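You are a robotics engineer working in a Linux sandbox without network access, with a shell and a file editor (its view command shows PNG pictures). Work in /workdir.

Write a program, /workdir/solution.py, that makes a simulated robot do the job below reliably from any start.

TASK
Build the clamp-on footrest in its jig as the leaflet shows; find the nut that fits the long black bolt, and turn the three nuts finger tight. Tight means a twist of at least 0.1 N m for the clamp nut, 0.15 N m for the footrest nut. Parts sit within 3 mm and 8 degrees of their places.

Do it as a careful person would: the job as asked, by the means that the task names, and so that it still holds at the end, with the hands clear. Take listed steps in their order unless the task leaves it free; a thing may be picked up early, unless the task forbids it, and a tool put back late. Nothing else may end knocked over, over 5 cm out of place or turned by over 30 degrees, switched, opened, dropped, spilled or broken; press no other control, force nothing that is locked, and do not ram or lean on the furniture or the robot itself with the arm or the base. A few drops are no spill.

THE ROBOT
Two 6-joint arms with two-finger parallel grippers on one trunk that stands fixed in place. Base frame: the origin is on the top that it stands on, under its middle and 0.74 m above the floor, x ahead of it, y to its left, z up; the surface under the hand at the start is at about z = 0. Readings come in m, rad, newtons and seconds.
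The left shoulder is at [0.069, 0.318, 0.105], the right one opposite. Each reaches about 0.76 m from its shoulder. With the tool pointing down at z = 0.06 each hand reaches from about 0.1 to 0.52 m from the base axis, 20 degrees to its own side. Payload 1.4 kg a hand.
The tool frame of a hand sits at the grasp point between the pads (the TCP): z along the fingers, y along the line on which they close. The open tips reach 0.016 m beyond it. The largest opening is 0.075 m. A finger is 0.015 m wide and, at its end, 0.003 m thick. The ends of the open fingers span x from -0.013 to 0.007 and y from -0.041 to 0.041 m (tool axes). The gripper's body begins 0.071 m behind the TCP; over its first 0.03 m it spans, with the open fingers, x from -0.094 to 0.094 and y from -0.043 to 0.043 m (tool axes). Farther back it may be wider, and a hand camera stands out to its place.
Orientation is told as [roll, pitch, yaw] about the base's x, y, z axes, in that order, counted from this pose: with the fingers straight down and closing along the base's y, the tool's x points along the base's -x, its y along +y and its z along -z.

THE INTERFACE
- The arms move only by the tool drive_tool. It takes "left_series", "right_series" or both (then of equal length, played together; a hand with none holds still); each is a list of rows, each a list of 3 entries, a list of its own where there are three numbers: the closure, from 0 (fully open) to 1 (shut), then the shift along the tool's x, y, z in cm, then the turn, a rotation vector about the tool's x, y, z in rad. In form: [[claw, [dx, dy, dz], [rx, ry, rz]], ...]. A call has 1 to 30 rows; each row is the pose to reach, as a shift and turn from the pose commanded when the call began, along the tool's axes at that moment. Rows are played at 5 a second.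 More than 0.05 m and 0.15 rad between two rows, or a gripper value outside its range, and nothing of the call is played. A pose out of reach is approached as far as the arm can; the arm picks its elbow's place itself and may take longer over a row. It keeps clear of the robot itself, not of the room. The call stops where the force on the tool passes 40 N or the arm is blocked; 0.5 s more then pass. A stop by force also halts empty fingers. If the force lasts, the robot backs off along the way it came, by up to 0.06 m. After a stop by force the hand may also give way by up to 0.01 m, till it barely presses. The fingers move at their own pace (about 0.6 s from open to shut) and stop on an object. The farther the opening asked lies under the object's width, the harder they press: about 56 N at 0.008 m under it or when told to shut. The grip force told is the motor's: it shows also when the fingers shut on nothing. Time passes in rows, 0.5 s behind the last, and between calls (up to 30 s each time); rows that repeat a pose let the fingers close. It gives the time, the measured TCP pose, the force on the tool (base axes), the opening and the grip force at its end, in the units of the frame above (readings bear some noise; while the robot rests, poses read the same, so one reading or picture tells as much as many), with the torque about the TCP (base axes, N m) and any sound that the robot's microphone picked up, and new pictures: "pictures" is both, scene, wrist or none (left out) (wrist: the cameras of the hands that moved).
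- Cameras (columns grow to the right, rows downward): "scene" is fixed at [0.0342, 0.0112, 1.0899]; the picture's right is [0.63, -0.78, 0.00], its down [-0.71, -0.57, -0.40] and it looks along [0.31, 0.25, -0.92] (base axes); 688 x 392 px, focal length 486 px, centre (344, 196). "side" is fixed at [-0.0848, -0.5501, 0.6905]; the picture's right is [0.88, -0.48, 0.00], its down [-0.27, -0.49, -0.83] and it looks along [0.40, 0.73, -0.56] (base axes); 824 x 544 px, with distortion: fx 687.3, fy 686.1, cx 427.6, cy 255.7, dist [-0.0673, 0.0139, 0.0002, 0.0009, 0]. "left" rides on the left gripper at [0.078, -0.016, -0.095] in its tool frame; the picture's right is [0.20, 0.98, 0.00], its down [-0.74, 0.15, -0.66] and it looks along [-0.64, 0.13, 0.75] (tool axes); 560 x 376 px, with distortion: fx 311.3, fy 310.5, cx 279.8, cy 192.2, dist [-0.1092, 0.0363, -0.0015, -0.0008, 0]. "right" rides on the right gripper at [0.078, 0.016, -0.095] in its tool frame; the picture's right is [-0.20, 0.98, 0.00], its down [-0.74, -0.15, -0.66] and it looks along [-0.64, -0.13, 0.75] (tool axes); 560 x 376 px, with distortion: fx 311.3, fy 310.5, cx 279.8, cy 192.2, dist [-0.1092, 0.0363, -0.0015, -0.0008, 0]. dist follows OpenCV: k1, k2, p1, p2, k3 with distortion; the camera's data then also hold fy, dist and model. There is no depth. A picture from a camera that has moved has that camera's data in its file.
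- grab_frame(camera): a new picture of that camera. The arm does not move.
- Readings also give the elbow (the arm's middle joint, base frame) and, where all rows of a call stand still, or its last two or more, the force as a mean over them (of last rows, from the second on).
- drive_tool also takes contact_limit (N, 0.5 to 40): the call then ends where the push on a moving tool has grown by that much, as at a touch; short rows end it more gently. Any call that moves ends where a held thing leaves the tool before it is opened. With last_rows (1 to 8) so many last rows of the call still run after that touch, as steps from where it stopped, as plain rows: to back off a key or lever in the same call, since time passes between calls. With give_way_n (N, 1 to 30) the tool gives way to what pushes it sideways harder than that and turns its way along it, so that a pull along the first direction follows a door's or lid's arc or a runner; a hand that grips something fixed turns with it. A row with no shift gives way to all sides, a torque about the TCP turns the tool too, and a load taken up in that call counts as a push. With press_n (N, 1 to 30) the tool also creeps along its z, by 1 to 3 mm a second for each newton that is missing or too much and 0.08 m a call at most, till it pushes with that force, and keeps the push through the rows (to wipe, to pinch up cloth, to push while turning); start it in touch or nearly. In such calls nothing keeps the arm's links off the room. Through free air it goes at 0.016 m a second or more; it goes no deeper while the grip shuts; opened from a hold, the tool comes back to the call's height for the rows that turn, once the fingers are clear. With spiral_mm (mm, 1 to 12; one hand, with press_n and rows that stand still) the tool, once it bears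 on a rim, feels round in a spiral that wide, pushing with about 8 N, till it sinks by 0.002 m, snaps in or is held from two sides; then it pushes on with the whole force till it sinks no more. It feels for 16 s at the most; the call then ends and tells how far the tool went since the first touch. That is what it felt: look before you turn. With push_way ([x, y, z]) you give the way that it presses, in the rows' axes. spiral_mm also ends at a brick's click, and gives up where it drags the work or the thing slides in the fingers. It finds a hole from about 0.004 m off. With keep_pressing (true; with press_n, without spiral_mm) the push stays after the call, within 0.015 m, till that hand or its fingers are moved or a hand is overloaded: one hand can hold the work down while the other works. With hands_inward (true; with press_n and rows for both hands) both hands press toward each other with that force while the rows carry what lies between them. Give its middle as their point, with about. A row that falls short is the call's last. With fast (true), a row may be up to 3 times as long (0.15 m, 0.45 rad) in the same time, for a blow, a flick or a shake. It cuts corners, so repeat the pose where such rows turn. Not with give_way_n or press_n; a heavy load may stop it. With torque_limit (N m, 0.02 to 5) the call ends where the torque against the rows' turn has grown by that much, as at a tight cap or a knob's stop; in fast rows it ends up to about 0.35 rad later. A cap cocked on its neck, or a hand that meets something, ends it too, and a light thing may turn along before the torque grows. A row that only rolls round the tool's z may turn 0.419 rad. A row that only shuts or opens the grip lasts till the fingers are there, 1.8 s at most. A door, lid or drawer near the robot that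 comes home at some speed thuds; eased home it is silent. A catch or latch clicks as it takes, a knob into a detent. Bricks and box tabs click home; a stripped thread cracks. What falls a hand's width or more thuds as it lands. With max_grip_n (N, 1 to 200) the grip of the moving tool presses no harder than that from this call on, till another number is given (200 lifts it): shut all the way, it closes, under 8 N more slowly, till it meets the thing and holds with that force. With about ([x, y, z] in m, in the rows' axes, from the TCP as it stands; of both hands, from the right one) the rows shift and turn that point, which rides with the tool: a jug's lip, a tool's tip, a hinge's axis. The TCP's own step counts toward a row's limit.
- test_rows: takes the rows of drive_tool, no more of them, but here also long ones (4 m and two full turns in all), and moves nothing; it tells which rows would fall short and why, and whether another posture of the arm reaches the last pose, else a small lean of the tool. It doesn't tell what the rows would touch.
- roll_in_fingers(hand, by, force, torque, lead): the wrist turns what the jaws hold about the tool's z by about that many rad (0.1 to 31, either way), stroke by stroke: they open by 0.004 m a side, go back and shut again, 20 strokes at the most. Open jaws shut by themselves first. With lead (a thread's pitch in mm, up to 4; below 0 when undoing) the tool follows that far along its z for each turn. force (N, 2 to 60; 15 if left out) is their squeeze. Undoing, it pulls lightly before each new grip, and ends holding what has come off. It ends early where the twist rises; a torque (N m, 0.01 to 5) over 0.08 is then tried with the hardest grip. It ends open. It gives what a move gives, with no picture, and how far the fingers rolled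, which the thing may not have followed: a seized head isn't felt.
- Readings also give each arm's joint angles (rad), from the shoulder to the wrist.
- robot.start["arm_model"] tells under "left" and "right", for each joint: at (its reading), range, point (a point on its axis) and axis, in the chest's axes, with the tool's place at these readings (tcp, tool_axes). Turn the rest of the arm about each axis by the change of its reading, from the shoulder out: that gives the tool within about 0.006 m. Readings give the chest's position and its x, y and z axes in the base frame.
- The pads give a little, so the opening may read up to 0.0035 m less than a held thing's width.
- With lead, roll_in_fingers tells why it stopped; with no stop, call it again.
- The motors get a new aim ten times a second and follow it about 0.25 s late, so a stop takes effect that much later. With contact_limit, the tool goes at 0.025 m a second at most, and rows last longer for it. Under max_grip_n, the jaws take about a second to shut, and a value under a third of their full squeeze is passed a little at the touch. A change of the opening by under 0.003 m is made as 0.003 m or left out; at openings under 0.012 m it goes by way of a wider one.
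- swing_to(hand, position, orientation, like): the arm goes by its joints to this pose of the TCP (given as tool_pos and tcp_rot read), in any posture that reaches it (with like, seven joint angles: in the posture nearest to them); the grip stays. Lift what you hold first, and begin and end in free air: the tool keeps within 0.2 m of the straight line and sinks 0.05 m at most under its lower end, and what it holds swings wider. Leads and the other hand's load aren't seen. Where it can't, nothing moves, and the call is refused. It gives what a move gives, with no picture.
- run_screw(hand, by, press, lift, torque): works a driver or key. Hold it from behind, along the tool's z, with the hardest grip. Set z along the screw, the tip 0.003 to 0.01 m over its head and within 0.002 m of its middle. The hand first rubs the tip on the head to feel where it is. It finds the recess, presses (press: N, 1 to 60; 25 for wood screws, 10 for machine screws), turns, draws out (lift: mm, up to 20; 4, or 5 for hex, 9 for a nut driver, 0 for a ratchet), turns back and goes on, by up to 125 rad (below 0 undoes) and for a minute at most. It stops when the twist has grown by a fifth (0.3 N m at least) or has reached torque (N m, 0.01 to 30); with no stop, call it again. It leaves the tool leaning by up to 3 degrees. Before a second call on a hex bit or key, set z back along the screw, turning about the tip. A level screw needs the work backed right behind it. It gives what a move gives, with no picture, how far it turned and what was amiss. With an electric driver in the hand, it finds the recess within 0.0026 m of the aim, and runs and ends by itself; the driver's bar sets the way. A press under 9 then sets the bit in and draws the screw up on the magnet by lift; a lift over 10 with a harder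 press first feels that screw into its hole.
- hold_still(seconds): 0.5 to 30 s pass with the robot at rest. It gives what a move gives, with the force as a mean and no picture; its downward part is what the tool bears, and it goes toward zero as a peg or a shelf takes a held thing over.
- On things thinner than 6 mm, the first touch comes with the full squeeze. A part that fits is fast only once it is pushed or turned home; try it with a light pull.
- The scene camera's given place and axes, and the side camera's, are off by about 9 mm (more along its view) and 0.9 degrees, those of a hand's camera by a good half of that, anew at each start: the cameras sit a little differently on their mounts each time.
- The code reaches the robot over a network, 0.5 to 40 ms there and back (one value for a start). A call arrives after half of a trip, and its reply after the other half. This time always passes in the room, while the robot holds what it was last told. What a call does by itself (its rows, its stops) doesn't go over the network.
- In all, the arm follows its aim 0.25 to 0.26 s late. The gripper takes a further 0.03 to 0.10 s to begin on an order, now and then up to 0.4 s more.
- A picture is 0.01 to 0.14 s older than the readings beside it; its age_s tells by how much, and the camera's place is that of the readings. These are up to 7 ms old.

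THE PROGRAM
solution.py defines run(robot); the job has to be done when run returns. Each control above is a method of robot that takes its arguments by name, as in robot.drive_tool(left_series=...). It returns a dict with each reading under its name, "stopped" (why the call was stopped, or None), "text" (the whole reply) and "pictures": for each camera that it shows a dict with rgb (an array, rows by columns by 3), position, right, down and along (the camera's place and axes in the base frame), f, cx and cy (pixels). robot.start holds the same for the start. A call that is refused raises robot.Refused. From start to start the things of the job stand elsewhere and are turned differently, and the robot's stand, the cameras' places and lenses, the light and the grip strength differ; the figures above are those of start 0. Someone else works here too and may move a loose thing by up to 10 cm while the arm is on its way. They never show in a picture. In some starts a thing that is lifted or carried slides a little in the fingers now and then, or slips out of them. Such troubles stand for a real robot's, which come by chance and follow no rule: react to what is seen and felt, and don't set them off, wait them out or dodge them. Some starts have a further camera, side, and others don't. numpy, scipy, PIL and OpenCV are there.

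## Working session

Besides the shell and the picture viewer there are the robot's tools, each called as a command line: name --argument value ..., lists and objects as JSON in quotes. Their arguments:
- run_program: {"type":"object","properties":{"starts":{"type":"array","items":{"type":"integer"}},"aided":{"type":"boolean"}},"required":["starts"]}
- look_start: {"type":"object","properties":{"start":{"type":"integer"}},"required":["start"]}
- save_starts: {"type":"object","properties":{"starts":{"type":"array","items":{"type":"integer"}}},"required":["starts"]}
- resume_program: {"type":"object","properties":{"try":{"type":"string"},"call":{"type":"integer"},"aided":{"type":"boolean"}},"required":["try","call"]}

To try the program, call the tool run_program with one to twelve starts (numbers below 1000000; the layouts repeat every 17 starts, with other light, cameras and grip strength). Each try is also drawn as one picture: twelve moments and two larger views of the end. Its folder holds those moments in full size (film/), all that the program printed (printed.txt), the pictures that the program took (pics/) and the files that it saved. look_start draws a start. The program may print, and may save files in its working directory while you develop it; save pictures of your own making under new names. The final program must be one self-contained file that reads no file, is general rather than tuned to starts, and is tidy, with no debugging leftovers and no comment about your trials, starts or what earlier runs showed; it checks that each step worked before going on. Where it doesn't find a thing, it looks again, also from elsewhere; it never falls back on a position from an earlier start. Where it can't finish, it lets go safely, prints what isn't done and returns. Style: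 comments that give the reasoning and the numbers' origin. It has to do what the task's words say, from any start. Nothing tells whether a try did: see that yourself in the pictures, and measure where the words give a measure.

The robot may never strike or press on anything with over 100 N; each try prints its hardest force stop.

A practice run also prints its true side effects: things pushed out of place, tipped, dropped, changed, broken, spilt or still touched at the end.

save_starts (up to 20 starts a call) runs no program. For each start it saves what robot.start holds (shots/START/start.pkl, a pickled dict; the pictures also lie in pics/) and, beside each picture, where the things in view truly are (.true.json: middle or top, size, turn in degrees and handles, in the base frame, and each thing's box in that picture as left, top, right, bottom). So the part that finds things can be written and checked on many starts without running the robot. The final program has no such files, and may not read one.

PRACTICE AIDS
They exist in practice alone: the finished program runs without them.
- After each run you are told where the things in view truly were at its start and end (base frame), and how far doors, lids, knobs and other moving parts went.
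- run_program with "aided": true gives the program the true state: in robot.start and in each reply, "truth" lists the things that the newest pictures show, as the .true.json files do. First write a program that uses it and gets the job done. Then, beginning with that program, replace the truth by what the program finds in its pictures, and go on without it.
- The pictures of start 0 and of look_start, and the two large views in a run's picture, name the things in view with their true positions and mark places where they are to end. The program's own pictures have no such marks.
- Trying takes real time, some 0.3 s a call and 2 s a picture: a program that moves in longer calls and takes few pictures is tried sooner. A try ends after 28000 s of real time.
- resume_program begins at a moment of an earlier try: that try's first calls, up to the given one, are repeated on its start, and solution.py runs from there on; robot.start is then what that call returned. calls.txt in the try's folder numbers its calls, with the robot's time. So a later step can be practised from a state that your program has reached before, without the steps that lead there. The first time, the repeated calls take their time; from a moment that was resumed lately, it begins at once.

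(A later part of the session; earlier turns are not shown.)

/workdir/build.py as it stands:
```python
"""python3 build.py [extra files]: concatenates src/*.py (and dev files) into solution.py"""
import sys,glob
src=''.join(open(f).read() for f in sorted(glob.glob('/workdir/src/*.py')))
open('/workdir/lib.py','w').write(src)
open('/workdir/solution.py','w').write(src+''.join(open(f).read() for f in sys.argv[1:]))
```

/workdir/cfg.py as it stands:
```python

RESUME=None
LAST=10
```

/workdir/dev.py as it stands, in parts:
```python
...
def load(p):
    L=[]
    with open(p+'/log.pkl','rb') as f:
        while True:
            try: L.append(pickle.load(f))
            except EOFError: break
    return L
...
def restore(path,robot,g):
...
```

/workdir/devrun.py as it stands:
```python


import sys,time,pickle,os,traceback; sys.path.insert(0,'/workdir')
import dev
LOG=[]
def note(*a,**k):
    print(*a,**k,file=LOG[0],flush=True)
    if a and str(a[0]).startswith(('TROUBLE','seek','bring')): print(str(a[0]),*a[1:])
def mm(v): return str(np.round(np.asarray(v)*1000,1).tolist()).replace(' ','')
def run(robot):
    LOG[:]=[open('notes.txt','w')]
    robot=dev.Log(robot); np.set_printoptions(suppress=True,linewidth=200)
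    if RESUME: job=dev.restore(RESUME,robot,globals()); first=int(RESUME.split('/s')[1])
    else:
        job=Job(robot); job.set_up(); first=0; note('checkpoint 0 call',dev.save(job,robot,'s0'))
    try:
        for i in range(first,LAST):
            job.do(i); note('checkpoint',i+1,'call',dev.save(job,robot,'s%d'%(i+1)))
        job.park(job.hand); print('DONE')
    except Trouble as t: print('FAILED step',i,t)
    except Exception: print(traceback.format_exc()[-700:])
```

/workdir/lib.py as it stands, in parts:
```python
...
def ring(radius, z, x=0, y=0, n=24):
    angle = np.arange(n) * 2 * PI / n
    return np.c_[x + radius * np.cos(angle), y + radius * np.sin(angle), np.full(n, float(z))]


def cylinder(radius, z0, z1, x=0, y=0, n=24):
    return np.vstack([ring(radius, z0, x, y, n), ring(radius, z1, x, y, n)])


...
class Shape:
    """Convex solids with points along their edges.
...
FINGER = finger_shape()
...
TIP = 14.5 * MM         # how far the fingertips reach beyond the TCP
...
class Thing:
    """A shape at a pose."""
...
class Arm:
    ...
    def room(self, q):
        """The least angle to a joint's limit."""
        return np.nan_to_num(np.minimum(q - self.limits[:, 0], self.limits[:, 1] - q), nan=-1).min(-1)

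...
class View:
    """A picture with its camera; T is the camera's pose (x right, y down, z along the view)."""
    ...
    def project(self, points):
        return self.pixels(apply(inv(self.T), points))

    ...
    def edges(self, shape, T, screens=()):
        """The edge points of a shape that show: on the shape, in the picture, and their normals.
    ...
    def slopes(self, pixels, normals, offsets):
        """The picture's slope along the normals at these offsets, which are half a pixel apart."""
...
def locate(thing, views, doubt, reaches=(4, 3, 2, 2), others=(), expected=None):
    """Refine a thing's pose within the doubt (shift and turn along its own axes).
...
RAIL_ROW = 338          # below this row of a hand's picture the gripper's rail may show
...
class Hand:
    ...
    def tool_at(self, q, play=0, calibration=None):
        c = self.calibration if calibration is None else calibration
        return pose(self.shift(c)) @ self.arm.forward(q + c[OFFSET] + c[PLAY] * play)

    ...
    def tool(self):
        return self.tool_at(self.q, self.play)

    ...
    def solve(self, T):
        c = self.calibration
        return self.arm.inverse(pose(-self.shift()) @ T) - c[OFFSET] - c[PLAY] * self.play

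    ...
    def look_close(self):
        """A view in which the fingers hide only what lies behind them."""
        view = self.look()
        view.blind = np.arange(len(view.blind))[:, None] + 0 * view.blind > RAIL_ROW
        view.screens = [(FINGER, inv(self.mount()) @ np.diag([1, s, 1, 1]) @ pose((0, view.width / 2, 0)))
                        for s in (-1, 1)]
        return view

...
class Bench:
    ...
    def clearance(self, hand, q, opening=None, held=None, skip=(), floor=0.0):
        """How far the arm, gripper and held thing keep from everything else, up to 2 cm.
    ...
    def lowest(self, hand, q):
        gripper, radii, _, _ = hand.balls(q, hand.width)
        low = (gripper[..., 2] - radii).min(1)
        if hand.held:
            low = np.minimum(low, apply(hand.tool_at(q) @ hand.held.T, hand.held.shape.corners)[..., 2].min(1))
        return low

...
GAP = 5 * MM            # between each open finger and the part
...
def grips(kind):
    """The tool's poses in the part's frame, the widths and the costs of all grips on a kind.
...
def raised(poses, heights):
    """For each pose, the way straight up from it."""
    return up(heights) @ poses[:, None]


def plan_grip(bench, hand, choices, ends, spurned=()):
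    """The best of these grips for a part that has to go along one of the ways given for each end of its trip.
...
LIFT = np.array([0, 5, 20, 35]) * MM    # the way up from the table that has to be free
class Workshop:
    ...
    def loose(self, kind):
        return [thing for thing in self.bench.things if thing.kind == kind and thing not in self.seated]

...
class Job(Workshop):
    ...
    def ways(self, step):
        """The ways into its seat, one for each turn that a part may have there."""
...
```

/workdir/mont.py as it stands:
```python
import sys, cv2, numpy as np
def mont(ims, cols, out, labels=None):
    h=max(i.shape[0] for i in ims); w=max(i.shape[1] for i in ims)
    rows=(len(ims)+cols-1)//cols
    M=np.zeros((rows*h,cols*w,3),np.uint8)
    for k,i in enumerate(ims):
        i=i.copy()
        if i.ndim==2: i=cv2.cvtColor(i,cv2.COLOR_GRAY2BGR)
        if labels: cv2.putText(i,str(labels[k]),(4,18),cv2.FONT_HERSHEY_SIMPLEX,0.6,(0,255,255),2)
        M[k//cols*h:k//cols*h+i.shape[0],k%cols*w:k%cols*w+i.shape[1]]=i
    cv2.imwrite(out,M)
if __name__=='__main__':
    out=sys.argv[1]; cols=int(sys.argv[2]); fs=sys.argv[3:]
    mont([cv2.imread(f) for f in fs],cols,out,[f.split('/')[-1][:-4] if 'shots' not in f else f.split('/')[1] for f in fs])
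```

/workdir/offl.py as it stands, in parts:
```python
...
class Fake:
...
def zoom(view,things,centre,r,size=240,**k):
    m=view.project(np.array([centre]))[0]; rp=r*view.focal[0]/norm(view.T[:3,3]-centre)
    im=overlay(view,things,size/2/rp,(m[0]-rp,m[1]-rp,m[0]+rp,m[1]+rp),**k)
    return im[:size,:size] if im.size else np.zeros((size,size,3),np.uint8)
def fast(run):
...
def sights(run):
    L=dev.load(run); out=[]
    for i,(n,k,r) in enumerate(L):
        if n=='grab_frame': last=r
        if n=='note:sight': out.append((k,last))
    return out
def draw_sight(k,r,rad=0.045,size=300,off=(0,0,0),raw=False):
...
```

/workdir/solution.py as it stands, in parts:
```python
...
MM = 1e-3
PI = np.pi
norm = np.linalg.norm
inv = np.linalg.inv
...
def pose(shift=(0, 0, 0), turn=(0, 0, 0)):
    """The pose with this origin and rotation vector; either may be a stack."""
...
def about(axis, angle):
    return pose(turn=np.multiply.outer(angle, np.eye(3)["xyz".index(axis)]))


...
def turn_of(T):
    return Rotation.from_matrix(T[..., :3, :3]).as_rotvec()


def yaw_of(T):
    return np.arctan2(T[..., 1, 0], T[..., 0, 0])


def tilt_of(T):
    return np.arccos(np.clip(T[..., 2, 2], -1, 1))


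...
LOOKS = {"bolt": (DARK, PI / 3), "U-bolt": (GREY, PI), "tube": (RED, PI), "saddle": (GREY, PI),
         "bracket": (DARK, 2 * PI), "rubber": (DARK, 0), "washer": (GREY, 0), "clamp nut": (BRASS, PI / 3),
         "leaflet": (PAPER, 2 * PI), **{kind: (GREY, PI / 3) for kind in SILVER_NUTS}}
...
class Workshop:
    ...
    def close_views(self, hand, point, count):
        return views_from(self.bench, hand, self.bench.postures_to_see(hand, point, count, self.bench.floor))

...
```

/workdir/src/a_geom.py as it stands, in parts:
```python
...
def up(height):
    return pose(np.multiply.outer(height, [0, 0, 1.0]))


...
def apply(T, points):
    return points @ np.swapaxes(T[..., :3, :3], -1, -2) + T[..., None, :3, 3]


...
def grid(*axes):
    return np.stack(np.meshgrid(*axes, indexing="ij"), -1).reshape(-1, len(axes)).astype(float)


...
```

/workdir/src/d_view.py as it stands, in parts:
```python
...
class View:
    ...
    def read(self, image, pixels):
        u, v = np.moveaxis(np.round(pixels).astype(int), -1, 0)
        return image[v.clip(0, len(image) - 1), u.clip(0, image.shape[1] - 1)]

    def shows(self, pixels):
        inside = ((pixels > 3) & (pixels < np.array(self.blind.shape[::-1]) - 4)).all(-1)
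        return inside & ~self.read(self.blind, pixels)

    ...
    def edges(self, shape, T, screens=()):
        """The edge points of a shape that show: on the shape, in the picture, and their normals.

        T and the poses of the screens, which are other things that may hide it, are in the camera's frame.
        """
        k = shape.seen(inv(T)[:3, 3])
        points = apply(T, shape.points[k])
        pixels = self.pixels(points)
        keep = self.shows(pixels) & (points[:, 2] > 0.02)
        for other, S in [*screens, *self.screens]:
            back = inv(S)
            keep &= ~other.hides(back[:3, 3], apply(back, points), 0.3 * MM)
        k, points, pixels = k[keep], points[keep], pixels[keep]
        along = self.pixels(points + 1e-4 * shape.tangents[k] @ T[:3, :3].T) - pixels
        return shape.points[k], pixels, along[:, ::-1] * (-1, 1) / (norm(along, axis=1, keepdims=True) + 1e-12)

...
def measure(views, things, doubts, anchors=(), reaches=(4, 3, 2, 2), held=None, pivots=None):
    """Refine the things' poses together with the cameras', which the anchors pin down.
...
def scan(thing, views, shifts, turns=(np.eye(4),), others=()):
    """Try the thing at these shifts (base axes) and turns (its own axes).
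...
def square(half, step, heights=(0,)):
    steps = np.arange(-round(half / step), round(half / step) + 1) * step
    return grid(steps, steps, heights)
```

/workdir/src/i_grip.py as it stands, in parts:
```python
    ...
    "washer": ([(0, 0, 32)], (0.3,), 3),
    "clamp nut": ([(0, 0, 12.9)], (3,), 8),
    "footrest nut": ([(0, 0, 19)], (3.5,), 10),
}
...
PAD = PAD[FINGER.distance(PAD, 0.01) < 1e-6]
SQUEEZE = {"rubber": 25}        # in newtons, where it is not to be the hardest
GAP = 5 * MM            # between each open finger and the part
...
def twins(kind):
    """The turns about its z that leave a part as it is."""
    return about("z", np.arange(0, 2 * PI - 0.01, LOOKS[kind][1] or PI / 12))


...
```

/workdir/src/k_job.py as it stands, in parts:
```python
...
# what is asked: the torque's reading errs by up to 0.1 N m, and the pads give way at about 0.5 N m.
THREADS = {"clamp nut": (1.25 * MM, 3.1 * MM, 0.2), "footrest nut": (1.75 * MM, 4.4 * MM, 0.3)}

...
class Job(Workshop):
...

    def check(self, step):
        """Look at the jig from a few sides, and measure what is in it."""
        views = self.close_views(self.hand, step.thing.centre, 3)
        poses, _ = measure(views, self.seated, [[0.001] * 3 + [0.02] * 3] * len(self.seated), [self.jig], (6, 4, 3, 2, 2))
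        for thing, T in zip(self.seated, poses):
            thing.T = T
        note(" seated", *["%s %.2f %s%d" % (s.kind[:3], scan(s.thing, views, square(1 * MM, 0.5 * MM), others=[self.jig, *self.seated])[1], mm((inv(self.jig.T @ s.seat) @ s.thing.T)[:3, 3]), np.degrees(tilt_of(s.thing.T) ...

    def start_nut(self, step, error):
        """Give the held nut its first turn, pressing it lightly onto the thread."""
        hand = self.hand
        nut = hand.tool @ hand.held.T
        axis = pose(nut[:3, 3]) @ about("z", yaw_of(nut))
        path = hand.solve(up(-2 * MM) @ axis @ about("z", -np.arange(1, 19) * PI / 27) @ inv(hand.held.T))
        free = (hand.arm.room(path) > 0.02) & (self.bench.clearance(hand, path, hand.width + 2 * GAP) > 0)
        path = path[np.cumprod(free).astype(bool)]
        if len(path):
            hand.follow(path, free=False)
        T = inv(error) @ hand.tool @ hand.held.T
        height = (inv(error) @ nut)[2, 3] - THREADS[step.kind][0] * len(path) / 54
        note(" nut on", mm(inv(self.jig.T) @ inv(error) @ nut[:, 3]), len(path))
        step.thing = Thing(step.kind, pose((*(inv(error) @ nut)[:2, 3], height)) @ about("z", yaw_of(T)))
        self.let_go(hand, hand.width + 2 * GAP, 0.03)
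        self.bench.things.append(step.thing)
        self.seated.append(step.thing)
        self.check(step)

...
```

```bash
cd /workdir; sed -n 80,136p runs/012_start8/notes.txt | cut -c1-420; cat > t5.py <<'E'
from offl import *
L=dev.load('runs/012_start8')
S=[(k,r) for k,r in sights('runs/012_start8') if k['part'][0]=='clamp nut']
ims=[draw_sight(k,r,0.018,280,off=(0,0,0.005),raw=w) for w in (0,1) for k,r in [S[0],S[2],S[-5],S[-1]]]
cv2.imwrite('v/a.png',np.vstack([np.hstack(ims[:4]),np.hstack(ims[4:])]))
E
python3 t5.py
```

```text
checkpoint 5 call 264
inspect clamp nut [0.48] clamp nut [257.2,-61.5,0.5] 0.0
clamp nut plan 0.16 pitch -0.5 [-4.5,0.0,18.6]
 over 0.5 [1.0,3.0,0.0]
 at [-0.3,1.3,0.5]
TROUBLE the fingers missed the clamp nut 0.0154
inspect clamp nut [0.48] clamp nut [257.1,-60.9,1.1] 0.0
clamp nut plan 0.17 pitch -0.5 [-4.5,0.0,18.6]
 over 0.54 [2.0,-1.0,0.0]
 at [0.3,-0.5,0.5]
TROUBLE the fingers missed the clamp nut 0.0159
inspect clamp nut [0.53] clamp nut [255.3,-60.3,1.0] 0.0
clamp nut plan 0.16 pitch -0.5 [-4.5,0.0,18.6]
 over 0.56 [-2.5,-0.5,0.0]
 at [-0.0,0.0,-0.4]
 sight 0.20 0.62 0.65 [-2.9,0.1,0.0] [-11.9,120.0,-25.6] arm [0.0,0.0,0.0]
 sight 0.64 0.70 0.61 [0.1,0.1,0.1] [-0.1,2.0,0.5] arm [1.1,0.9,0.3]
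 sight 0.56 0.62 0.52 [-0.4,-0.0,-0.2] [0.1,1.6,-0.6] arm [0.8,0.7,0.4]
  miss [-0.8,0.6,0.8]
 sight 0.56 0.60 0.52 [-0.1,-0.0,0.1] [-0.0,1.4,-0.3] arm [0.8,0.8,0.4]
  miss [-0.5,0.3,-0.4]
 nut on [-0.0,8.2,69.6,1000.0] 12
 seated bol 0.53 [0.1,-0.6,0.4]0 U-b 0.57 [-0.4,0.5,-0.5]0 tub 0.68 [2.3,-0.6,-0.1]1 sad 0.74 [-0.4,-0.2,-0.0]1 bra 0.69 [0.4,0.5,-0.2]0 cla 0.64 [-0.1,-0.0,6.8]0
checkpoint 6 call 338
inspect clamp nut [0.45] clamp nut [267.4,232.8,-0.1] 0.0
clamp nut plan 0.00 pitch -0.1 [-2.0,0.0,18.0]
 over 0.41 [0.5,0.5,0.0]
 at [0.3,0.2,-0.2]
 sight 0.36 0.39 0.40 [0.1,-0.2,1.1] [1.4,-5.9,-0.1] arm [0.0,0.0,-0.0]
 sight 0.54 0.54 0.55 [-0.0,-0.0,0.1] [0.2,-0.6,-1.8] arm [-0.8,1.5,-0.3]
 sight 0.53 0.53 0.48 [-0.0,-0.0,0.1] [0.4,0.5,-2.1] arm [-1.3,1.1,-0.3]
  miss [-1.1,-0.2,0.2]
 sight 0.46 0.56 0.60 [-0.5,0.2,0.5] [-2.1,-10.9,-14.7] arm [-1.0,1.1,-0.6]
  miss [-1.1,0.0,-0.9]
 sight 0.59 0.59 0.53 [0.0,0.0,0.1] [-0.3,0.5,-0.4] arm [-0.9,1.2,-0.4]
  miss [0.4,0.6,0.4]
 nut on [-0.1,48.2,67.3,1000.0] 18
 seated bol 0.11 [0.4,-1.4,0.3]1 U-b 0.02 [-0.6,0.4,-0.5]0 tub 0.67 [2.0,0.7,-0.1]1 sad 0.53 [0.6,0.5,-0.4]1 bra 0.62 [0.3,-0.1,-0.2]0 cla 0.42 [0.3,-0.7,6.1]0 cla 0.52 [0.1,0.7,5.9]0
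 strokes pitch -0.5 [6.46 4.1 ]
  T 2.09 z67.6 w16.2/16.2 m0.08  T 2.08 z67.2 w11.9/11.9 m0.04  T 2.09 z66.8 w12.2/11.9 m0.05  T 2.10 z66.4 w11.9/11.9 m0.07  T 2.08 z66.0 w12.2/11.9 m0.09  T 2.10 z65.6 w11.9/11.9 m0.04  T 2.09 z65.1 w11.9/11.9 m0.06  T 2.09 z64.7 w11.9/11.9 m0.07  T 2.10 z64.3 w11.9/11.9 m0.08  T 2.09 z63.9 w16.2/16.2 m0.07  T 2.09 z63.5 w11.9/11.9 m0.07  T 2.10 z63.1 w11.9/11.9 m0.06  T 2.10 z62.6 w12.2/11.9 m0.08  T 0.11 z62.6 w1
 seated bol 0.27 [0.5,-2.3,0.8]1 U-b 0.01 [-0.5,0.4,-0.5]0 tub 0.63 [2.4,0.5,0.1]1 sad 0.20 [0.3,0.4,-0.6]0 bra 0.53 [-0.5,1.4,0.3]0 cla 0.32 [1.4,-0.8,-0.2]0 cla 0.35 [1.3,0.6,5.2]0
 strokes pitch -0.2 [7.25 4.01]
  T 3.06 z66.6 w12.2/12.2 m0.09  T 3.14 z66.0 w12.2/12.2 m0.06  T 3.14 z65.4 w12.2/12.2 m0.05  T 3.15 z64.7 w12.2/12.2 m0.09  T 3.14 z64.1 w12.2/12.2 m0.07  T 3.14 z63.5 w12.2/12.2 m0.07  T 3.14 z62.9 w12.2/12.2 m0.06  T 1.12 z62.6 w12.2/12.2 m0.07
 seated bol 0.51 [0.2,-2.1,0.8]2 U-b -1.00 [-0.6,0.3,-0.5]0 tub 0.66 [2.4,0.6,-0.1]0 sad 0.62 [0.3,-0.4,-0.2]0 bra 0.63 [-0.3,0.8,-0.5]0 cla 0.49 [0.3,-0.8,0.3]0 cla 0.56 [0.6,-0.3,1.0]0
 strokes pitch -0.1 [7.85 5.93]
  T 1.20 z62.0 w12.2/12.2 m0.05  T 1.05 z61.8 w12.2/12.2 m0.03  T 1.05 z61.6 w12.2/12.2 m0.08  T 1.05 z61.4 w12.2/12.2 m0.04  T 1.04 z61.2 w15.9/12.2 m0.05  T 0.89 z61.0 w12.2/12.2 m0.09
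 strokes pitch -0.2 [7.25 4.01]
  T 3.08 z62.4 w12.2/12.2 m0.04  T 3.14 z61.7 w12.2/11.9 m0.07  T 0.07 z61.7 w12.2/12.2 m0.00
 strokes pitch -0.1 [7.85 5.85]
  T 1.30 z60.7 w12.2/12.2 m0.04  T 1.03 z60.5 w12.2/12.2 m0.06  T 1.05 z60.3 w12.2/12.2 m0.07  T 1.04 z60.1 w12.2/12.2 m0.10  T 1.04 z59.9 w12.2/12.2 m0.15  T 0.78 z59.8 w12.2/12.2 m0.14
 strokes pitch -0.2 [7.25 4.01]
  T 3.06 z61.1 w12.4/12.2 m0.12the left arm stopped: stopped in row 3 (left hand): the torque grew by the amount asked; the commanded pose is now the measured one
  T 0.15 z61.1 w12.2/12.2 m-0.12
 strokes pitch 0.1 [7.07 5.85]
the left arm stopped: stopped in row 3 (left hand): the torque grew by the amount asked; the commanded pose is now the measured one
  T 0.04 z59.7 w12.2/12.4 m0.05
 seated bol 0.37 [0.7,-3.1,0.6]3 U-b 0.38 [-0.2,0.3,-0.4]0 tub 0.66 [2.4,0.3,0.3]0 sad 0.54 [0.0,-0.5,-0.4]0 bra 0.69 [-0.3,0.3,-0.4]0 cla 0.32 [-0.4,-1.6,-2.2]0 cla 0.50 [0.4,-0.2,-1.5]0
```

View /workdir/v/a.png

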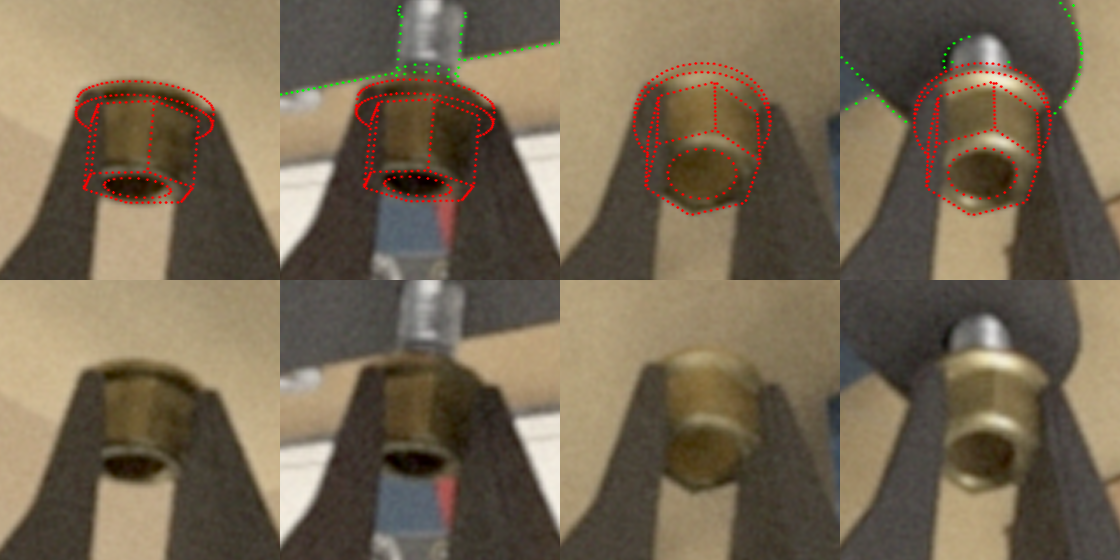

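```bash
cd /workdir; python3 - <<'E'
import re
def sub(f,a,b,n=1):
    s=open(f).read(); assert s.count(a)>=1,(f,a); open(f,'w').write(s.replace(a,b) if n==0 else s.replace(a,b,n))
sub('src/d_view.py',"keep = self.shows(pixels) & (points[:, 2] > 0.02)","keep = self.shows(pixels) & (points[:, 2] > 0.07)      # nearer, a millimetre is too many pixels")
sub('src/i_grip.py','"clamp nut": ([(0, 0, 12.9)], (3,), 8)','"clamp nut": ([(0, 0, 12.9)], (4,), 7)')
sub('src/i_grip.py','"footrest nut": ([(0, 0, 19)], (3.5,), 10)','"footrest nut": ([(0, 0, 19)], (4.5,), 9)')
sub('src/i_grip.py','SQUEEZE = {"rubber": 25} ','SQUEEZE = {"rubber": 14} ')
s=open('src/k_job.py').read()
a=s.index("    def check(self, step):"); b=s.index("    def start_nut(")
s=s[:a]+'''    def expected(self, step):
        """Where a part in the jig should be: in its seat, turned as it was put in; a nut on its thread."""
        seats, T = self.jig.T @ step.seat @ twins(step.kind), step.thing.T
        if step.kind in THREADS:
            return pose((*seats[0, :2, 3], T[2, 3])) @ about("z", yaw_of(T))
        return seats[norm(turn_of(inv(seats) @ T), axis=1).argmin()]

    def check(self, step):
        """Look at the jig from a few sides, and measure what is in it, starting from where it should be."""
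        thing = step.thing
        views = self.close_views(self.hand, thing.centre, 3)
        for other in self.steps:
            if other.thing:
                other.thing.T = self.expected(other)
        seat, earlier = thing.T, [other for other in self.seated if other is not thing]
        doubt = [1 * MM] * 3 + [0.015, 0.015, 0.03]
        _, cameras = measure(views, earlier, [doubt] * len(earlier), [self.jig], (6, 4, 3, 2))
        for view, T in zip(views, cameras):
            view.T = T
        heights = np.arange(-6 * MM, step.stops[0][0] * MM - step.seat[2, 3] + 2 * MM, 1 * MM)
        turns = about("z", np.arange(-2, 3) * PI / 15) if LOOKS[step.kind][1] == PI / 3 else [np.eye(4)]
        thing.T, _ = scan(thing, views, square(3 * MM, 1 * MM, heights), turns, [self.jig, *earlier])
        poses, cameras = measure(views, self.seated, [doubt] * len(self.seated), [self.jig], (3, 3, 2, 2))
        for item, T in zip([*self.seated, *views], [*poses, *cameras]):
            item.T = T
        score = scan(thing, views, square(0.5 * MM, 0.5 * MM), others=[self.jig, *earlier])[1]
        self.robot.note("check", cameras=cameras, things=[(t.kind, t.T) for t in [self.jig, *self.seated]], kind=thing.kind)
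        note(" seated %.2f" % score, mm((inv(seat) @ thing.T)[:3, 3]), *["%s %.2f %s%d" % (s.kind[:3], scan(s.thing, views, square(1 * MM, 0.5 * MM), others=[self.jig, *self.seated])[1], mm((inv(self.jig.T @ s.seat) @ s.thing.T)[:3, 3]), np.degrees(tilt_of(s.thing.T))) for s in self.steps if s.thing])

'''+s[b:]
s=s.replace('"clamp nut": (1.25 * MM, 3.1 * MM, 0.2), "footrest nut": (1.75 * MM, 4.4 * MM, 0.3)','"clamp nut": (1.25 * MM, 3.1 * MM, 0.25), "footrest nut": (1.75 * MM, 4.4 * MM, 0.35)')
open('src/k_job.py','w').write(s)
s=open('devrun.py').read()
s=s.replace("    else:\n        job=Job","    if RESUME: HOOK(job)\n    else:\n        job=Job")
open('devrun.py','w').write(s)
E
cat > mk.sh <<'E'
#!/bin/bash
# mk.sh [resume checkpoint or -] [last step] [hook]
cd /workdir; r=None; [ -n "$1" ] && [ "$1" != - ] && r="'$1'"
printf "\nRESUME=$r\nLAST=${2:-10}\ndef HOOK(job): ${3:-pass}\n" > cfg.py; python3 build.py devrun.py cfg.py; python3 -c "import ast;ast.parse(open('solution.py').read())"
E
./mk.sh 012_start8/s7 10 "job.check(job.steps[6])"
```

```text
(no output)
```

resume_program --try "012_start8" --call 633

```text
start 8: the program ran to its end; ended at 1463 s after 45 calls; force stops 0; side effects: none; picture: runs/013_start8/film.png
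truly, at the start (base frame, m): clamp u-bolt middle [0.233, 0.285, 0.033], turned -90.0 degrees; long black footrest bolt middle [0.2, 0.35, 0.053], turned -104.0 degrees; crash bar tube middle [0.462, 0.234, 0.014], turned -175.0 degrees; clamp saddle middle [0.323, 0.368, 0.007], turned 6.0 degrees; footrest bracket middle [0.229, 0.13, 0.013], turned -99.0 degrees; footrest rubber middle [0.465, 0.381, 0.036], turned 129.0 degrees; footrest washer middle [0.475, -0.014, 0.002], turned -97.0 degrees; clamp nut middle [0.269, 0.236, 0.006], turned -27.0 degrees; clamp nut middle [0.258, -0.056, 0.006], turned 112.0 degrees; footrest nut middle [0.482, 0.13, 0.007], turned -38.0 degrees; large bezel middle [0.343, -0.285, 0.007], turned -90.0 degrees; small bezel middle [0.338, -0.203, 0.007], turned -90.0 degrees; speedometer middle [0.25, -0.29, 0.013], turned -90.0 degrees; fuel gauge middle [0.25, -0.211, 0.013], turned -90.0 degrees; warning bulb middle [0.223, -0.366, 0.016], turned -90.0 degrees; leaflet middle [0.607, -0.455, 0.133], turned -90.0 degrees
truly, at the end (base frame, m): clamp u-bolt middle [0.348, 0.16, 0.043], turned -91.0 degrees; long black footrest bolt middle [0.348, 0.088, 0.099], turned 149.0 degrees; crash bar tube middle [0.347, 0.16, 0.034], turned 90.0 degrees; clamp saddle middle [0.349, 0.16, 0.049], turned -91.0 degrees; footrest bracket middle [0.348, 0.134, 0.059], turned -91.0 degrees; footrest rubber middle [0.136, 0.042, 0.036], turned 108.0 degrees; footrest washer middle [0.475, -0.014, 0.002], turned -97.0 degrees; clamp nut middle [0.348, 0.179, 0.067], turned -47.0 degrees; clamp nut middle [0.348, 0.141, 0.067], turned 22.0 degrees; footrest nut middle [0.482, 0.13, 0.007], turned -38.0 degrees; oversize nut middle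 [0.313, 0.005, 0.008], turned -50.0 degrees; warning bulb middle [0.223, -0.366, 0.016], turned -90.0 degrees; undersize nut middle [0.313, -0.055, 0.007], turned -70.0 degrees; speedometer middle [0.25, -0.29, 0.013], turned -90.0 degrees; large bezel middle [0.343, -0.285, 0.007], turned -90.0 degrees; fuel gauge middle [0.25, -0.211, 0.013], turned -90.0 degrees
TROUBLE no free way
a view is left out: no free way
a view is left out: no free way
TROUBLE no free way
a view is left out: no free way
a view is left out: no free way
TROUBLE no free way
a view is left out: no free way
a view is left out: no free way
TROUBLE no free way
a view is left out: no free way
a view is left out: no free way
TROUBLE no free way
FAILED step 7 no free way
```

```bash
cd /workdir; cut -c1-260 runs/013_start8/notes.txt | head -40; tail -5 runs/013_start8/calls.txt
```

```text
 seated 0.65 [0.7,0.7,0.6] bol 0.70 [0.1,-0.4,0.1]0 U-b 0.43 [0.1,-0.3,-0.1]0 tub 0.80 [-0.6,0.2,0.3]0 sad 0.85 [0.1,-0.3,-0.3]0 bra 0.77 [-0.3,0.3,-0.5]0 cla 0.50 [0.1,-0.3,-1.7]0 cla 0.65 [0.1,1.0,-0.9]0
inspect rubber [0.81] rubber [464.5,382.0,-1.2] 0.0
rubber plan 0.09 pitch -0.4 [-4.0,0.0,35.7]
 over 0.77 [-1.0,-0.5,0.0]
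 at [0.3,0.5,0.2]
 sight 0.38 0.54 0.52 [-6.3,1.1,2.5] [-0.8,-241.1,15.1] arm [0.0,0.0,0.0]
TROUBLE no free way
 sight 0.45 0.47 0.46 [0.1,-0.2,-0.1] [1.5,-4.8,0.9] arm [0.0,0.0,0.0]
inspect rubber [0.82] rubber [134.9,40.1,-1.3] 0.0
rubber plan 0.09 pitch -0.4 [-4.0,0.0,35.7]
TROUBLE no free way
inspect rubber [0.77] rubber [135.2,39.3,-1.9] 0.0
rubber plan 0.09 pitch -0.4 [-4.0,0.0,35.7]
TROUBLE no free way
inspect rubber [0.8] rubber [135.1,39.0,-1.3] 0.0
rubber plan 0.09 pitch -0.4 [-4.0,0.0,35.7]
TROUBLE no free way
inspect rubber [0.81] rubber [136.0,39.9,-1.6] 0.0
rubber plan 0.09 pitch -0.4 [-4.0,0.0,35.7]
TROUBLE no free way
674 1446.7 s grab_frame
675 1452.4 s drive_tool
676 1456.9 s drive_tool
677 1457.0 s grab_frame
678 1462.8 s drive_tool
```

```bash
cd /workdir; cat > t5.py <<'E'
from offl import *
job=dev.restore('012_start8/s7',None,lib.__dict__); h=job.hand; B=job.bench
L=dev.load('runs/013_start8')
for n,k,r in L[1:]:
    if 'left_joint angles' in r: h.read(r)
t=job.loose('rubber')[0]; t.T=pose((0.136,0.0399,0))
for s in job.steps[:7]: s.thing.T=job.expected(s)
here=t.T@twins('rubber'); c,grip,w,(i,k)=plan_grip(B,h,grips('rubber'),[raised(here,LIFT),job.ways(job.steps[7])])
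T=here[i]; top=apply(T,t.shape.corners)[:,2].max()-(T@grip)[2,3]+TIP
over=h.solve(up(np.linspace(top+0.018,0.02,8))@T@grip); print(top,h.q,h.width,over[0],h.arm.room(over),B.clearance(h,over,w+2*GAP)*1000,B.clearance(h,h.q)*1000, h.tool[:3,3])
q=np.linspace(h.q,over[0],15); print(B.clearance(h,q)*1000, B.lowest(h,q)*1000); print(h.tool_at(q)[:,:3,3].T)
print([(x.kind,(x.centre*1000).round()) for x in B.things])
S=[(k,r) for k,r in sights('runs/013_start8')]
ims=[draw_sight(k,r,0.06,300,off=(0,0,0.03),raw=w) for k,r in S[:2] for w in (0,1)]
cv2.imwrite('v/a.png',np.hstack(ims))
print([r['left_width'] for k,r in S if 'left_width' in r], [round(r['left_width'],4) for n,k,r in L[1:25] if 'left_width' in r])
E
python3 t5.py
```

```text
0.050788634615990785 [ 1.18 -0.01  1.91  1.34  1.65  1.93] 0.0451 [ 1.13  0.05  1.85  1.38  1.16 -1.78] [0.15 0.18 0.21 0.24 0.26 0.28 0.28 0.28] [16.6   9.63  5.11  5.01  5.01  5.01  5.02  5.02] [19.13] [0.13 0.03 0.11]
[ 19.13  -0.59 -18.75  -4.58  20.    20.    20.    20.    20.    20.    18.33  14.89  13.75  14.23  16.6 ] [91.13 91.78 93.37 95.39 97.59 97.99 97.29 95.91 94.07 91.61 88.92 86.8  85.75 86.23 88.6 ]
[[0.13 0.11 0.11 0.1  0.1  0.1  0.1  0.11 0.11 0.12 0.13 0.13 0.14 0.14 0.14]
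 [0.03 0.04 0.05 0.06 0.07 0.08 0.08 0.09 0.09 0.09 0.08 0.08 0.07 0.05 0.04]
 [0.11 0.11 0.11 0.11 0.11 0.11 0.11 0.11 0.11 0.11 0.11 0.11 0.11 0.1  0.1 ]]
[('jig', array([348., 129.,  27.])), ('washer', array([476., -18.,   1.])), ('rubber', array([136.,  40.,  36.])), ('oversize nut', array([313.,   1.,   7.])), ('undersize nut', array([312., -59.,   6.])), ('footrest nut', array([482., 126.,   6.])), ('bolt', array([348.,  84.,  99.])), ('U-bolt', array([348., 156.,  42.])), ('tube', array([348., 156.,  34.])), ('saddle', array([348., 156.,  49.])), ('rest', array([228., 126.,   5.])), ('bracket', array([348., 130.,  59.])), ('clamp nut', array([348., 137.,  65.])), ('clamp nut', array([349., 175.,  66.]))]
[] [0.0232, 0.0232, 0.0232, 0.0232, 0.0232, 0.0232, 0.0232, 0.0443, 0.0443, 0.0443, 0.0443, 0.0443, 0.0443, 0.0443, 0.0443, 0.0324]
```

View /workdir/v/a.png

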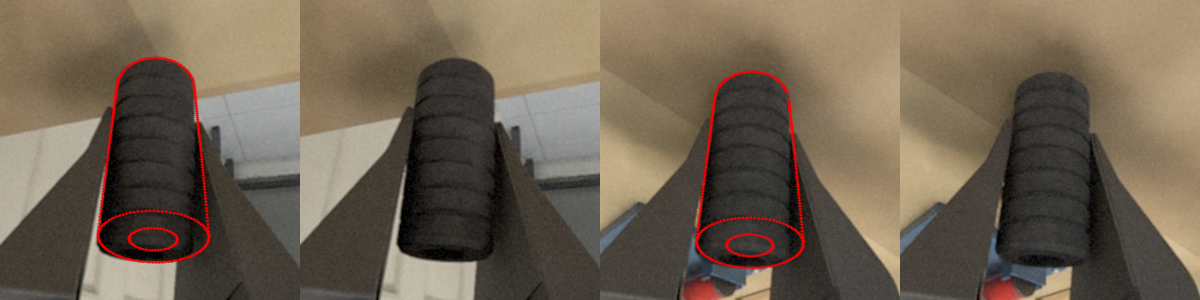

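```bash
cd /workdir; cat > t5.py <<'E'
from offl import *
job=dev.restore('012_start8/s7',None,lib.__dict__); h=job.hand; B=job.bench
L=dev.load('runs/013_start8'); R=Fake(None); h.robot=R; V=[]
for n,k,r in L[1:]:
    if 'left_joint angles' in r: h.read(r)
    if n=='grab_frame': R.next=r; V.append(h.look_close())
t=Thing('rubber',pose((0.4645,0.382,0)))
ims=[]
for v in V[3:7]:
    t.T,s=scan(t,[v],square(4*MM,0.5*MM)); t.T,_=locate(t,[v],[.002,.002,1e-4,0,0,0],(2,2))
    ims.append(zoom(v,[t],t.centre,0.05,330,gam=0.45)); ims.append(zoom(v,[],t.centre,0.05,330,gam=0.45))
cv2.imwrite('v/a.png',np.vstack([np.hstack(ims[0::2]),np.hstack(ims[1::2])]))
E
python3 t5.py
```

```text
Traceback (most recent call last):
  File "/workdir/t5.py", line 12, in <module>
    cv2.imwrite('v/a.png',np.vstack([np.hstack(ims[0::2]),np.hstack(ims[1::2])]))
                                     ~~~~~~~~~^^^^^^^^^^^
ValueError: all the input array dimensions except for the concatenation axis must match exactly, but along dimension 0, the array at index 0 has size 330 and the array at index 3 has size 315
```

View /workdir/v/a.png

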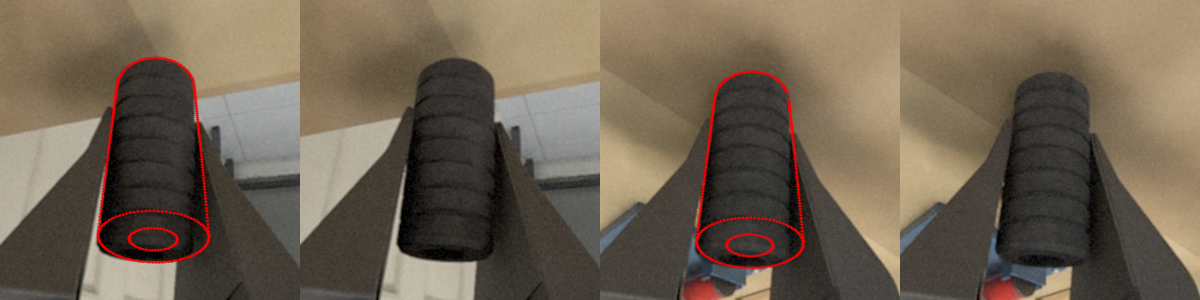

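```bash
cd /workdir; python3 - <<'E'
s=open('offl.py').read()
s=s.replace("    return im[:size,:size] if im.size else np.zeros((size,size,3),np.uint8)","    out=np.zeros((size,size,3),np.uint8); im=im[:size,:size]; out[:im.shape[0],:im.shape[1]]=im; return out")
s+='''
def save(ims,n=4,name='v/a.png'):
    ims=[cv2.resize(i,ims[0].shape[1::-1]) if i.size else 0*ims[0] for i in ims]; ims+=[0*ims[0]]*(-len(ims)%n)
    cv2.imwrite(name,np.vstack([np.hstack(ims[i:i+n]) for i in range(0,len(ims),n)]))
'''
open('offl.py','w').write(s)
E
python3 t5.py && echo ok
```

```text
ok
```

View /workdir/v/a.png

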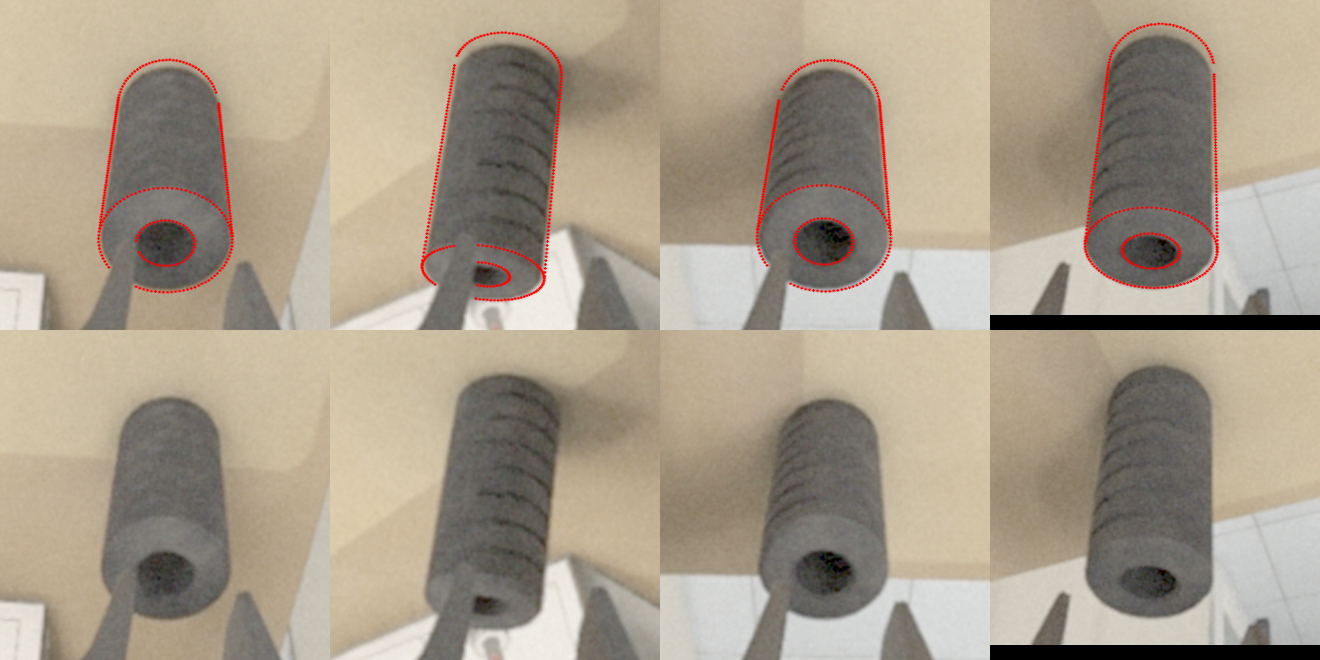

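```bash
cd /workdir; cat > shapefit.py <<'E'
from offl import *
from scipy.optimize import minimize
def views_of(run,ck,first=0,last=10**9):
    job=dev.restore(ck,None,lib.__dict__); h=job.hand
    L=dev.load(run); R=Fake(None); h.robot=R; V=[]
    for n,k,r in L[1:]:
        if 'left_joint angles' in r: h.read(r)
        if n=='grab_frame' and k['camera']=='left' and first<=r['_n']<=last: R.next=r; v=h.look_close(); v.n=r['_n']; V.append(v)
    return job,V
def shapefit(make,p0,pairs,doubt=[.002,.002,.001,0,0,.2],steps=None):
    def cost(p,keep=False):
        sh=make(*p); tot=0;n=0
        for i,(v,T) in enumerate(pairs):
            t=Thing('x',T,sh); t.T,_=locate(t,[v],doubt,(2,2))
            if keep: pairs[i]=(v,t.T)
            _,px,nm=v.edges(sh,inv(v.T)@t.T)
            sl=v.slopes(px,nm,np.array([0.,0.5]))[:,0]; tot+=(sl/(sl+5)).mean(); n+=1
        return -tot/n
    p=np.array(p0,float); print('start',cost(p,True))
    for step in (0.6,0.4,0.25,0.15):
        for j in range(len(p)):
            c=[cost(p+np.eye(len(p))[j]*step*d) for d in (-2,-1,0,1,2)]; p[j]+=step*(np.argmin(c)-2)
        print(p,cost(p,True))
    return p
E
cat > t5.py <<'E'
from shapefit import *
job,V=views_of('runs/013_start8','012_start8/s7')
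pairs=[]
for v,xy in [(v,(0.4645,0.382)) for v in V[3:7]]+[(v,(0.135,0.0395)) for v in V[9:14]]:
    t=Thing('rubber',pose((*xy,0))); t.T,s=scan(t,[v],square(4*MM,0.5*MM)); print(round(s,2),end=' ')
    if s>0.5: pairs.append((v,t.T))
make=lambda r,c,h,b: Shape([],[ring(b,72)],[np.vstack([cylinder(r,h,72-h,n=32),cylinder(r-c,0,72,n=32)])])
make=lambda r,c,h,b: Shape([np.vstack([cylinder(r,h,72-h,n=32),cylinder(r-c,0,72,n=32)])],[ring(b,72)])
p=shapefit(make,[16.7,1.5,2,7.4],pairs)
sh=make(*p); save([zoom(v,[Thing('x',T,sh)],T[:3,3]+(0,0,.036),0.05,300,gam=0.45) for v,T in pairs[:4]])
E
python3 t5.py
```

```text
0.8 0.76 0.8 0.76 0.82 0.8 0.79 0.81 start -0.6899204
[16.7  2.7  1.4  6.8] -0.7087642
[16.7  3.5  1.4  6.8] -0.70914644
[16.95  3.25  1.4   6.8 ] -0.711151
[16.95  3.25  1.4   6.8 ] -0.71079814
```

View /workdir/v/a.png

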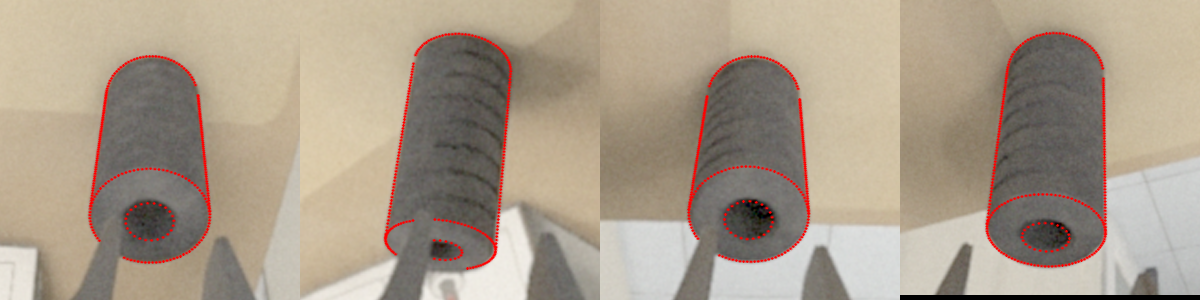

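```bash
cd /workdir; cat > t5.py <<'E'
from offl import *
def rub(sy,sx=1): return Shape([np.vstack([cylinder(16.9,1.5,70.5,n=32),cylinder(14.2,0,72,n=32)])*(sx,sy,1)],[ring(6.8,72)*(sx,sy,1)])
job=dev.restore('012_start8/s7',None,lib.__dict__); h=job.hand
G=[g for g,w,c in zip(*grips('rubber')) if abs(g[2,3]-0.0357)<3e-4 and abs(g[0,3]+0.004)<3e-4][0]
ims=[]
for run,w,idx in (('runs/012_start8',30.5,(0,1,3)),('runs/013_start8',32.4,(0,1))):
  S=[(k,r) for k,r in sights(run) if k['part'][0]=='rubber']
  for i in idx:
    k,r=S[i]; v=View(r['pictures']['left']); v.T=k['mount']; v.blind[RAIL_ROW:]=True
    v.screens=[(FINGER, inv(k['mount']) @ np.diag([1, s, 1, 1]) @ pose((0, w/2000, 0))) for s in (-1, 1)]
    pads=up(0.008); ray=pads[:3,3]-v.T[:3,3]; ac=np.cross(ray,(0,1,0)); shifts=grid(np.arange(-10,10.1,0.5),np.arange(-1,1.1,0.5))@[ac/norm(ac),(0,1,0)]*MM
    for sy,sx in ((1,1),(w/34,1),(w/34,(34/w)**.5),((w+.8)/34,1)):
        t=Thing('x',inv(G),rub(sy,sx)); sc=[]
        for a in np.arange(-0.3,0.31,0.05):
            sc.append(scan(t,[v],shifts,[inv(t.T)@pads@about('y',a)@inv(pads)@t.T])[1])
        print(run[5:8],i,'%.2f %.2f'%(sy,sx),(np.array(sc)*100).astype(int))
    t=Thing('x',inv(G),rub(w/34)); t.T,_=scan(t,[v],shifts); t.T,_=locate(t,[v],[.001]*3+[.03]*3); print(((t.T-inv(G))[:3,3]*1000),turn_of(t.T@G)*1000); ims.append(zoom(v,[t],t.centre,0.05,260,gam=0.45))
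save(ims,5)
E
python3 t5.py
```

```text
012 0 1.00 1.00 [30 33 47 39 45 51 55 57 54 48 45 52 54]
012 0 0.90 1.00 [30 33 37 40 46 52 56 57 56 62 60 64 60]
012 0 0.90 1.06 [26 34 40 38 45 51 60 56 55 60 63 63 60]
012 0 0.92 1.00 [34 39 45 42 49 51 61 57 57 56 55 59 58]
[-2.19  0.23 -1.11] [  2.79 -17.78   4.09]
012 1 1.00 1.00 [31 37 43 41 46 45 48 53 50 43 44 41 48]
012 1 0.90 1.00 [30 36 40 39 40 46 43 51 46 48 48 51 53]
012 1 0.90 1.06 [29 35 37 37 41 41 45 50 47 44 50 53 50]
012 1 0.92 1.00 [31 36 42 41 43 47 48 50 46 45 46 46 48]
[-1.58  0.03 -1.36] [7.98 1.25 3.73]
012 3 1.00 1.00 [32 34 38 39 39 38 38 42 40 40 40 49 49]
012 3 0.90 1.00 [33 37 38 39 39 41 43 48 44 43 40 50 50]
012 3 0.90 1.06 [31 39 39 37 39 41 44 46 43 44 43 46 50]
012 3 0.92 1.00 [36 39 40 42 43 42 41 47 44 42 39 46 53]
[-1.32 -0.03 -1.6 ] [14.09 12.82  1.21]
013 0 1.00 1.00 [36 45 50 48 47 51 49 57 50 41 46 51 57]
013 0 0.95 1.00 [34 41 44 43 55 56 58 60 61 56 59 56 57]
013 0 0.95 1.02 [32 37 42 41 48 58 61 59 61 53 59 55 54]
013 0 0.98 1.00 [37 46 50 45 51 59 53 59 53 50 50 51 54]
[-1.38  0.15  0.25] [ -0.42 -21.38   6.17]
013 1 1.00 1.00 [33 38 42 41 43 51 48 51 47 40 41 44 47]
013 1 0.95 1.00 [31 34 37 40 46 54 52 59 50 46 45 42 44]
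013 1 0.95 1.02 [29 31 37 36 42 56 54 56 52 44 41 42 44]
013 1 0.98 1.00 [35 39 47 39 44 56 51 57 49 43 41 41 44]
[-1.26  0.06  0.25] [  2.87 -25.73   6.09]
```

View /workdir/v/a.png

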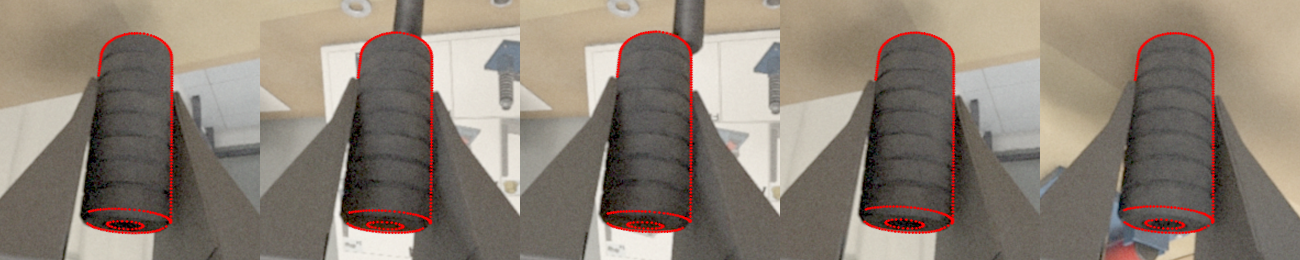

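```bash
cd /workdir; cat > t6.py <<'E'
from shapefit import *
job,V=views_of('runs/013_start8','012_start8/s7')
sh=Shape([np.vstack([cylinder(16.9,1.5,70.5,n=32),cylinder(14.2,0,72,n=32)])],[ring(6.8,72)])
zs=np.arange(2,70.1,0.5)
for v,xy in [(v,(0.4645,0.382)) for v in V[3:7]]+[(v,(0.135,0.0395)) for v in V[10:13]]:
    t=Thing('rubber',pose((*xy,0)),sh); t.T,s=scan(t,[v],square(4*MM,0.5*MM)); t.T,_=locate(t,[v],[.002,.002,.001,0,0,0],(2,2,2))
    eye=(inv(t.T)@v.T)[:3,3]; a=np.arctan2(eye[1],eye[0])+np.linspace(-.9,.9,25)
    P=np.stack([np.c_[16.7*np.cos(a),16.7*np.sin(a),0*a+z] for z in zs])*MM
    px=v.project(apply(t.T,P.reshape(-1,3))).reshape(len(zs),-1,2).astype(np.float32)
    pr=cv2.remap(v.image[...,0].copy(),px,None,cv2.INTER_CUBIC).mean(1); pr-=ndimage.gaussian_filter(pr,6)
    print(round(s,2),[zs[i] for i in range(1,len(zs)-1) if pr[i]==pr[max(i-5,0):i+6].min() and pr[i]<-0.4], pr.min().round(1))
E
python3 t6.py
```

```text
0.85 [np.float64(5.0), np.float64(14.0), np.float64(23.5), np.float64(38.5), np.float64(56.5), np.float64(60.0), np.float64(68.0)] -6.6
0.82 [np.float64(3.5), np.float64(9.0), np.float64(18.0), np.float64(27.0), np.float64(35.5), np.float64(45.0), np.float64(53.5), np.float64(62.5), np.float64(68.5)] -8.5
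0.85 [np.float64(5.0), np.float64(18.0), np.float64(27.5), np.float64(36.0), np.float64(44.5), np.float64(53.0), np.float64(62.0), np.float64(67.5)] -9.1
0.83 [np.float64(3.5), np.float64(9.0), np.float64(17.5), np.float64(27.0), np.float64(35.0), np.float64(44.0), np.float64(53.0), np.float64(62.5), np.float64(66.0), np.float64(69.0)] -5.2
0.78 [np.float64(7.5), np.float64(17.5), np.float64(26.5), np.float64(35.5), np.float64(44.5), np.float64(53.5), np.float64(62.5)] -6.2
0.75 [np.float64(7.5), np.float64(17.0), np.float64(26.5), np.float64(35.5), np.float64(44.5), np.float64(54.0), np.float64(63.0)] -5.8
0.8 [np.float64(8.0), np.float64(17.5), np.float64(26.5), np.float64(35.5), np.float64(45.0), np.float64(53.5), np.float64(63.0)] -5.8
```

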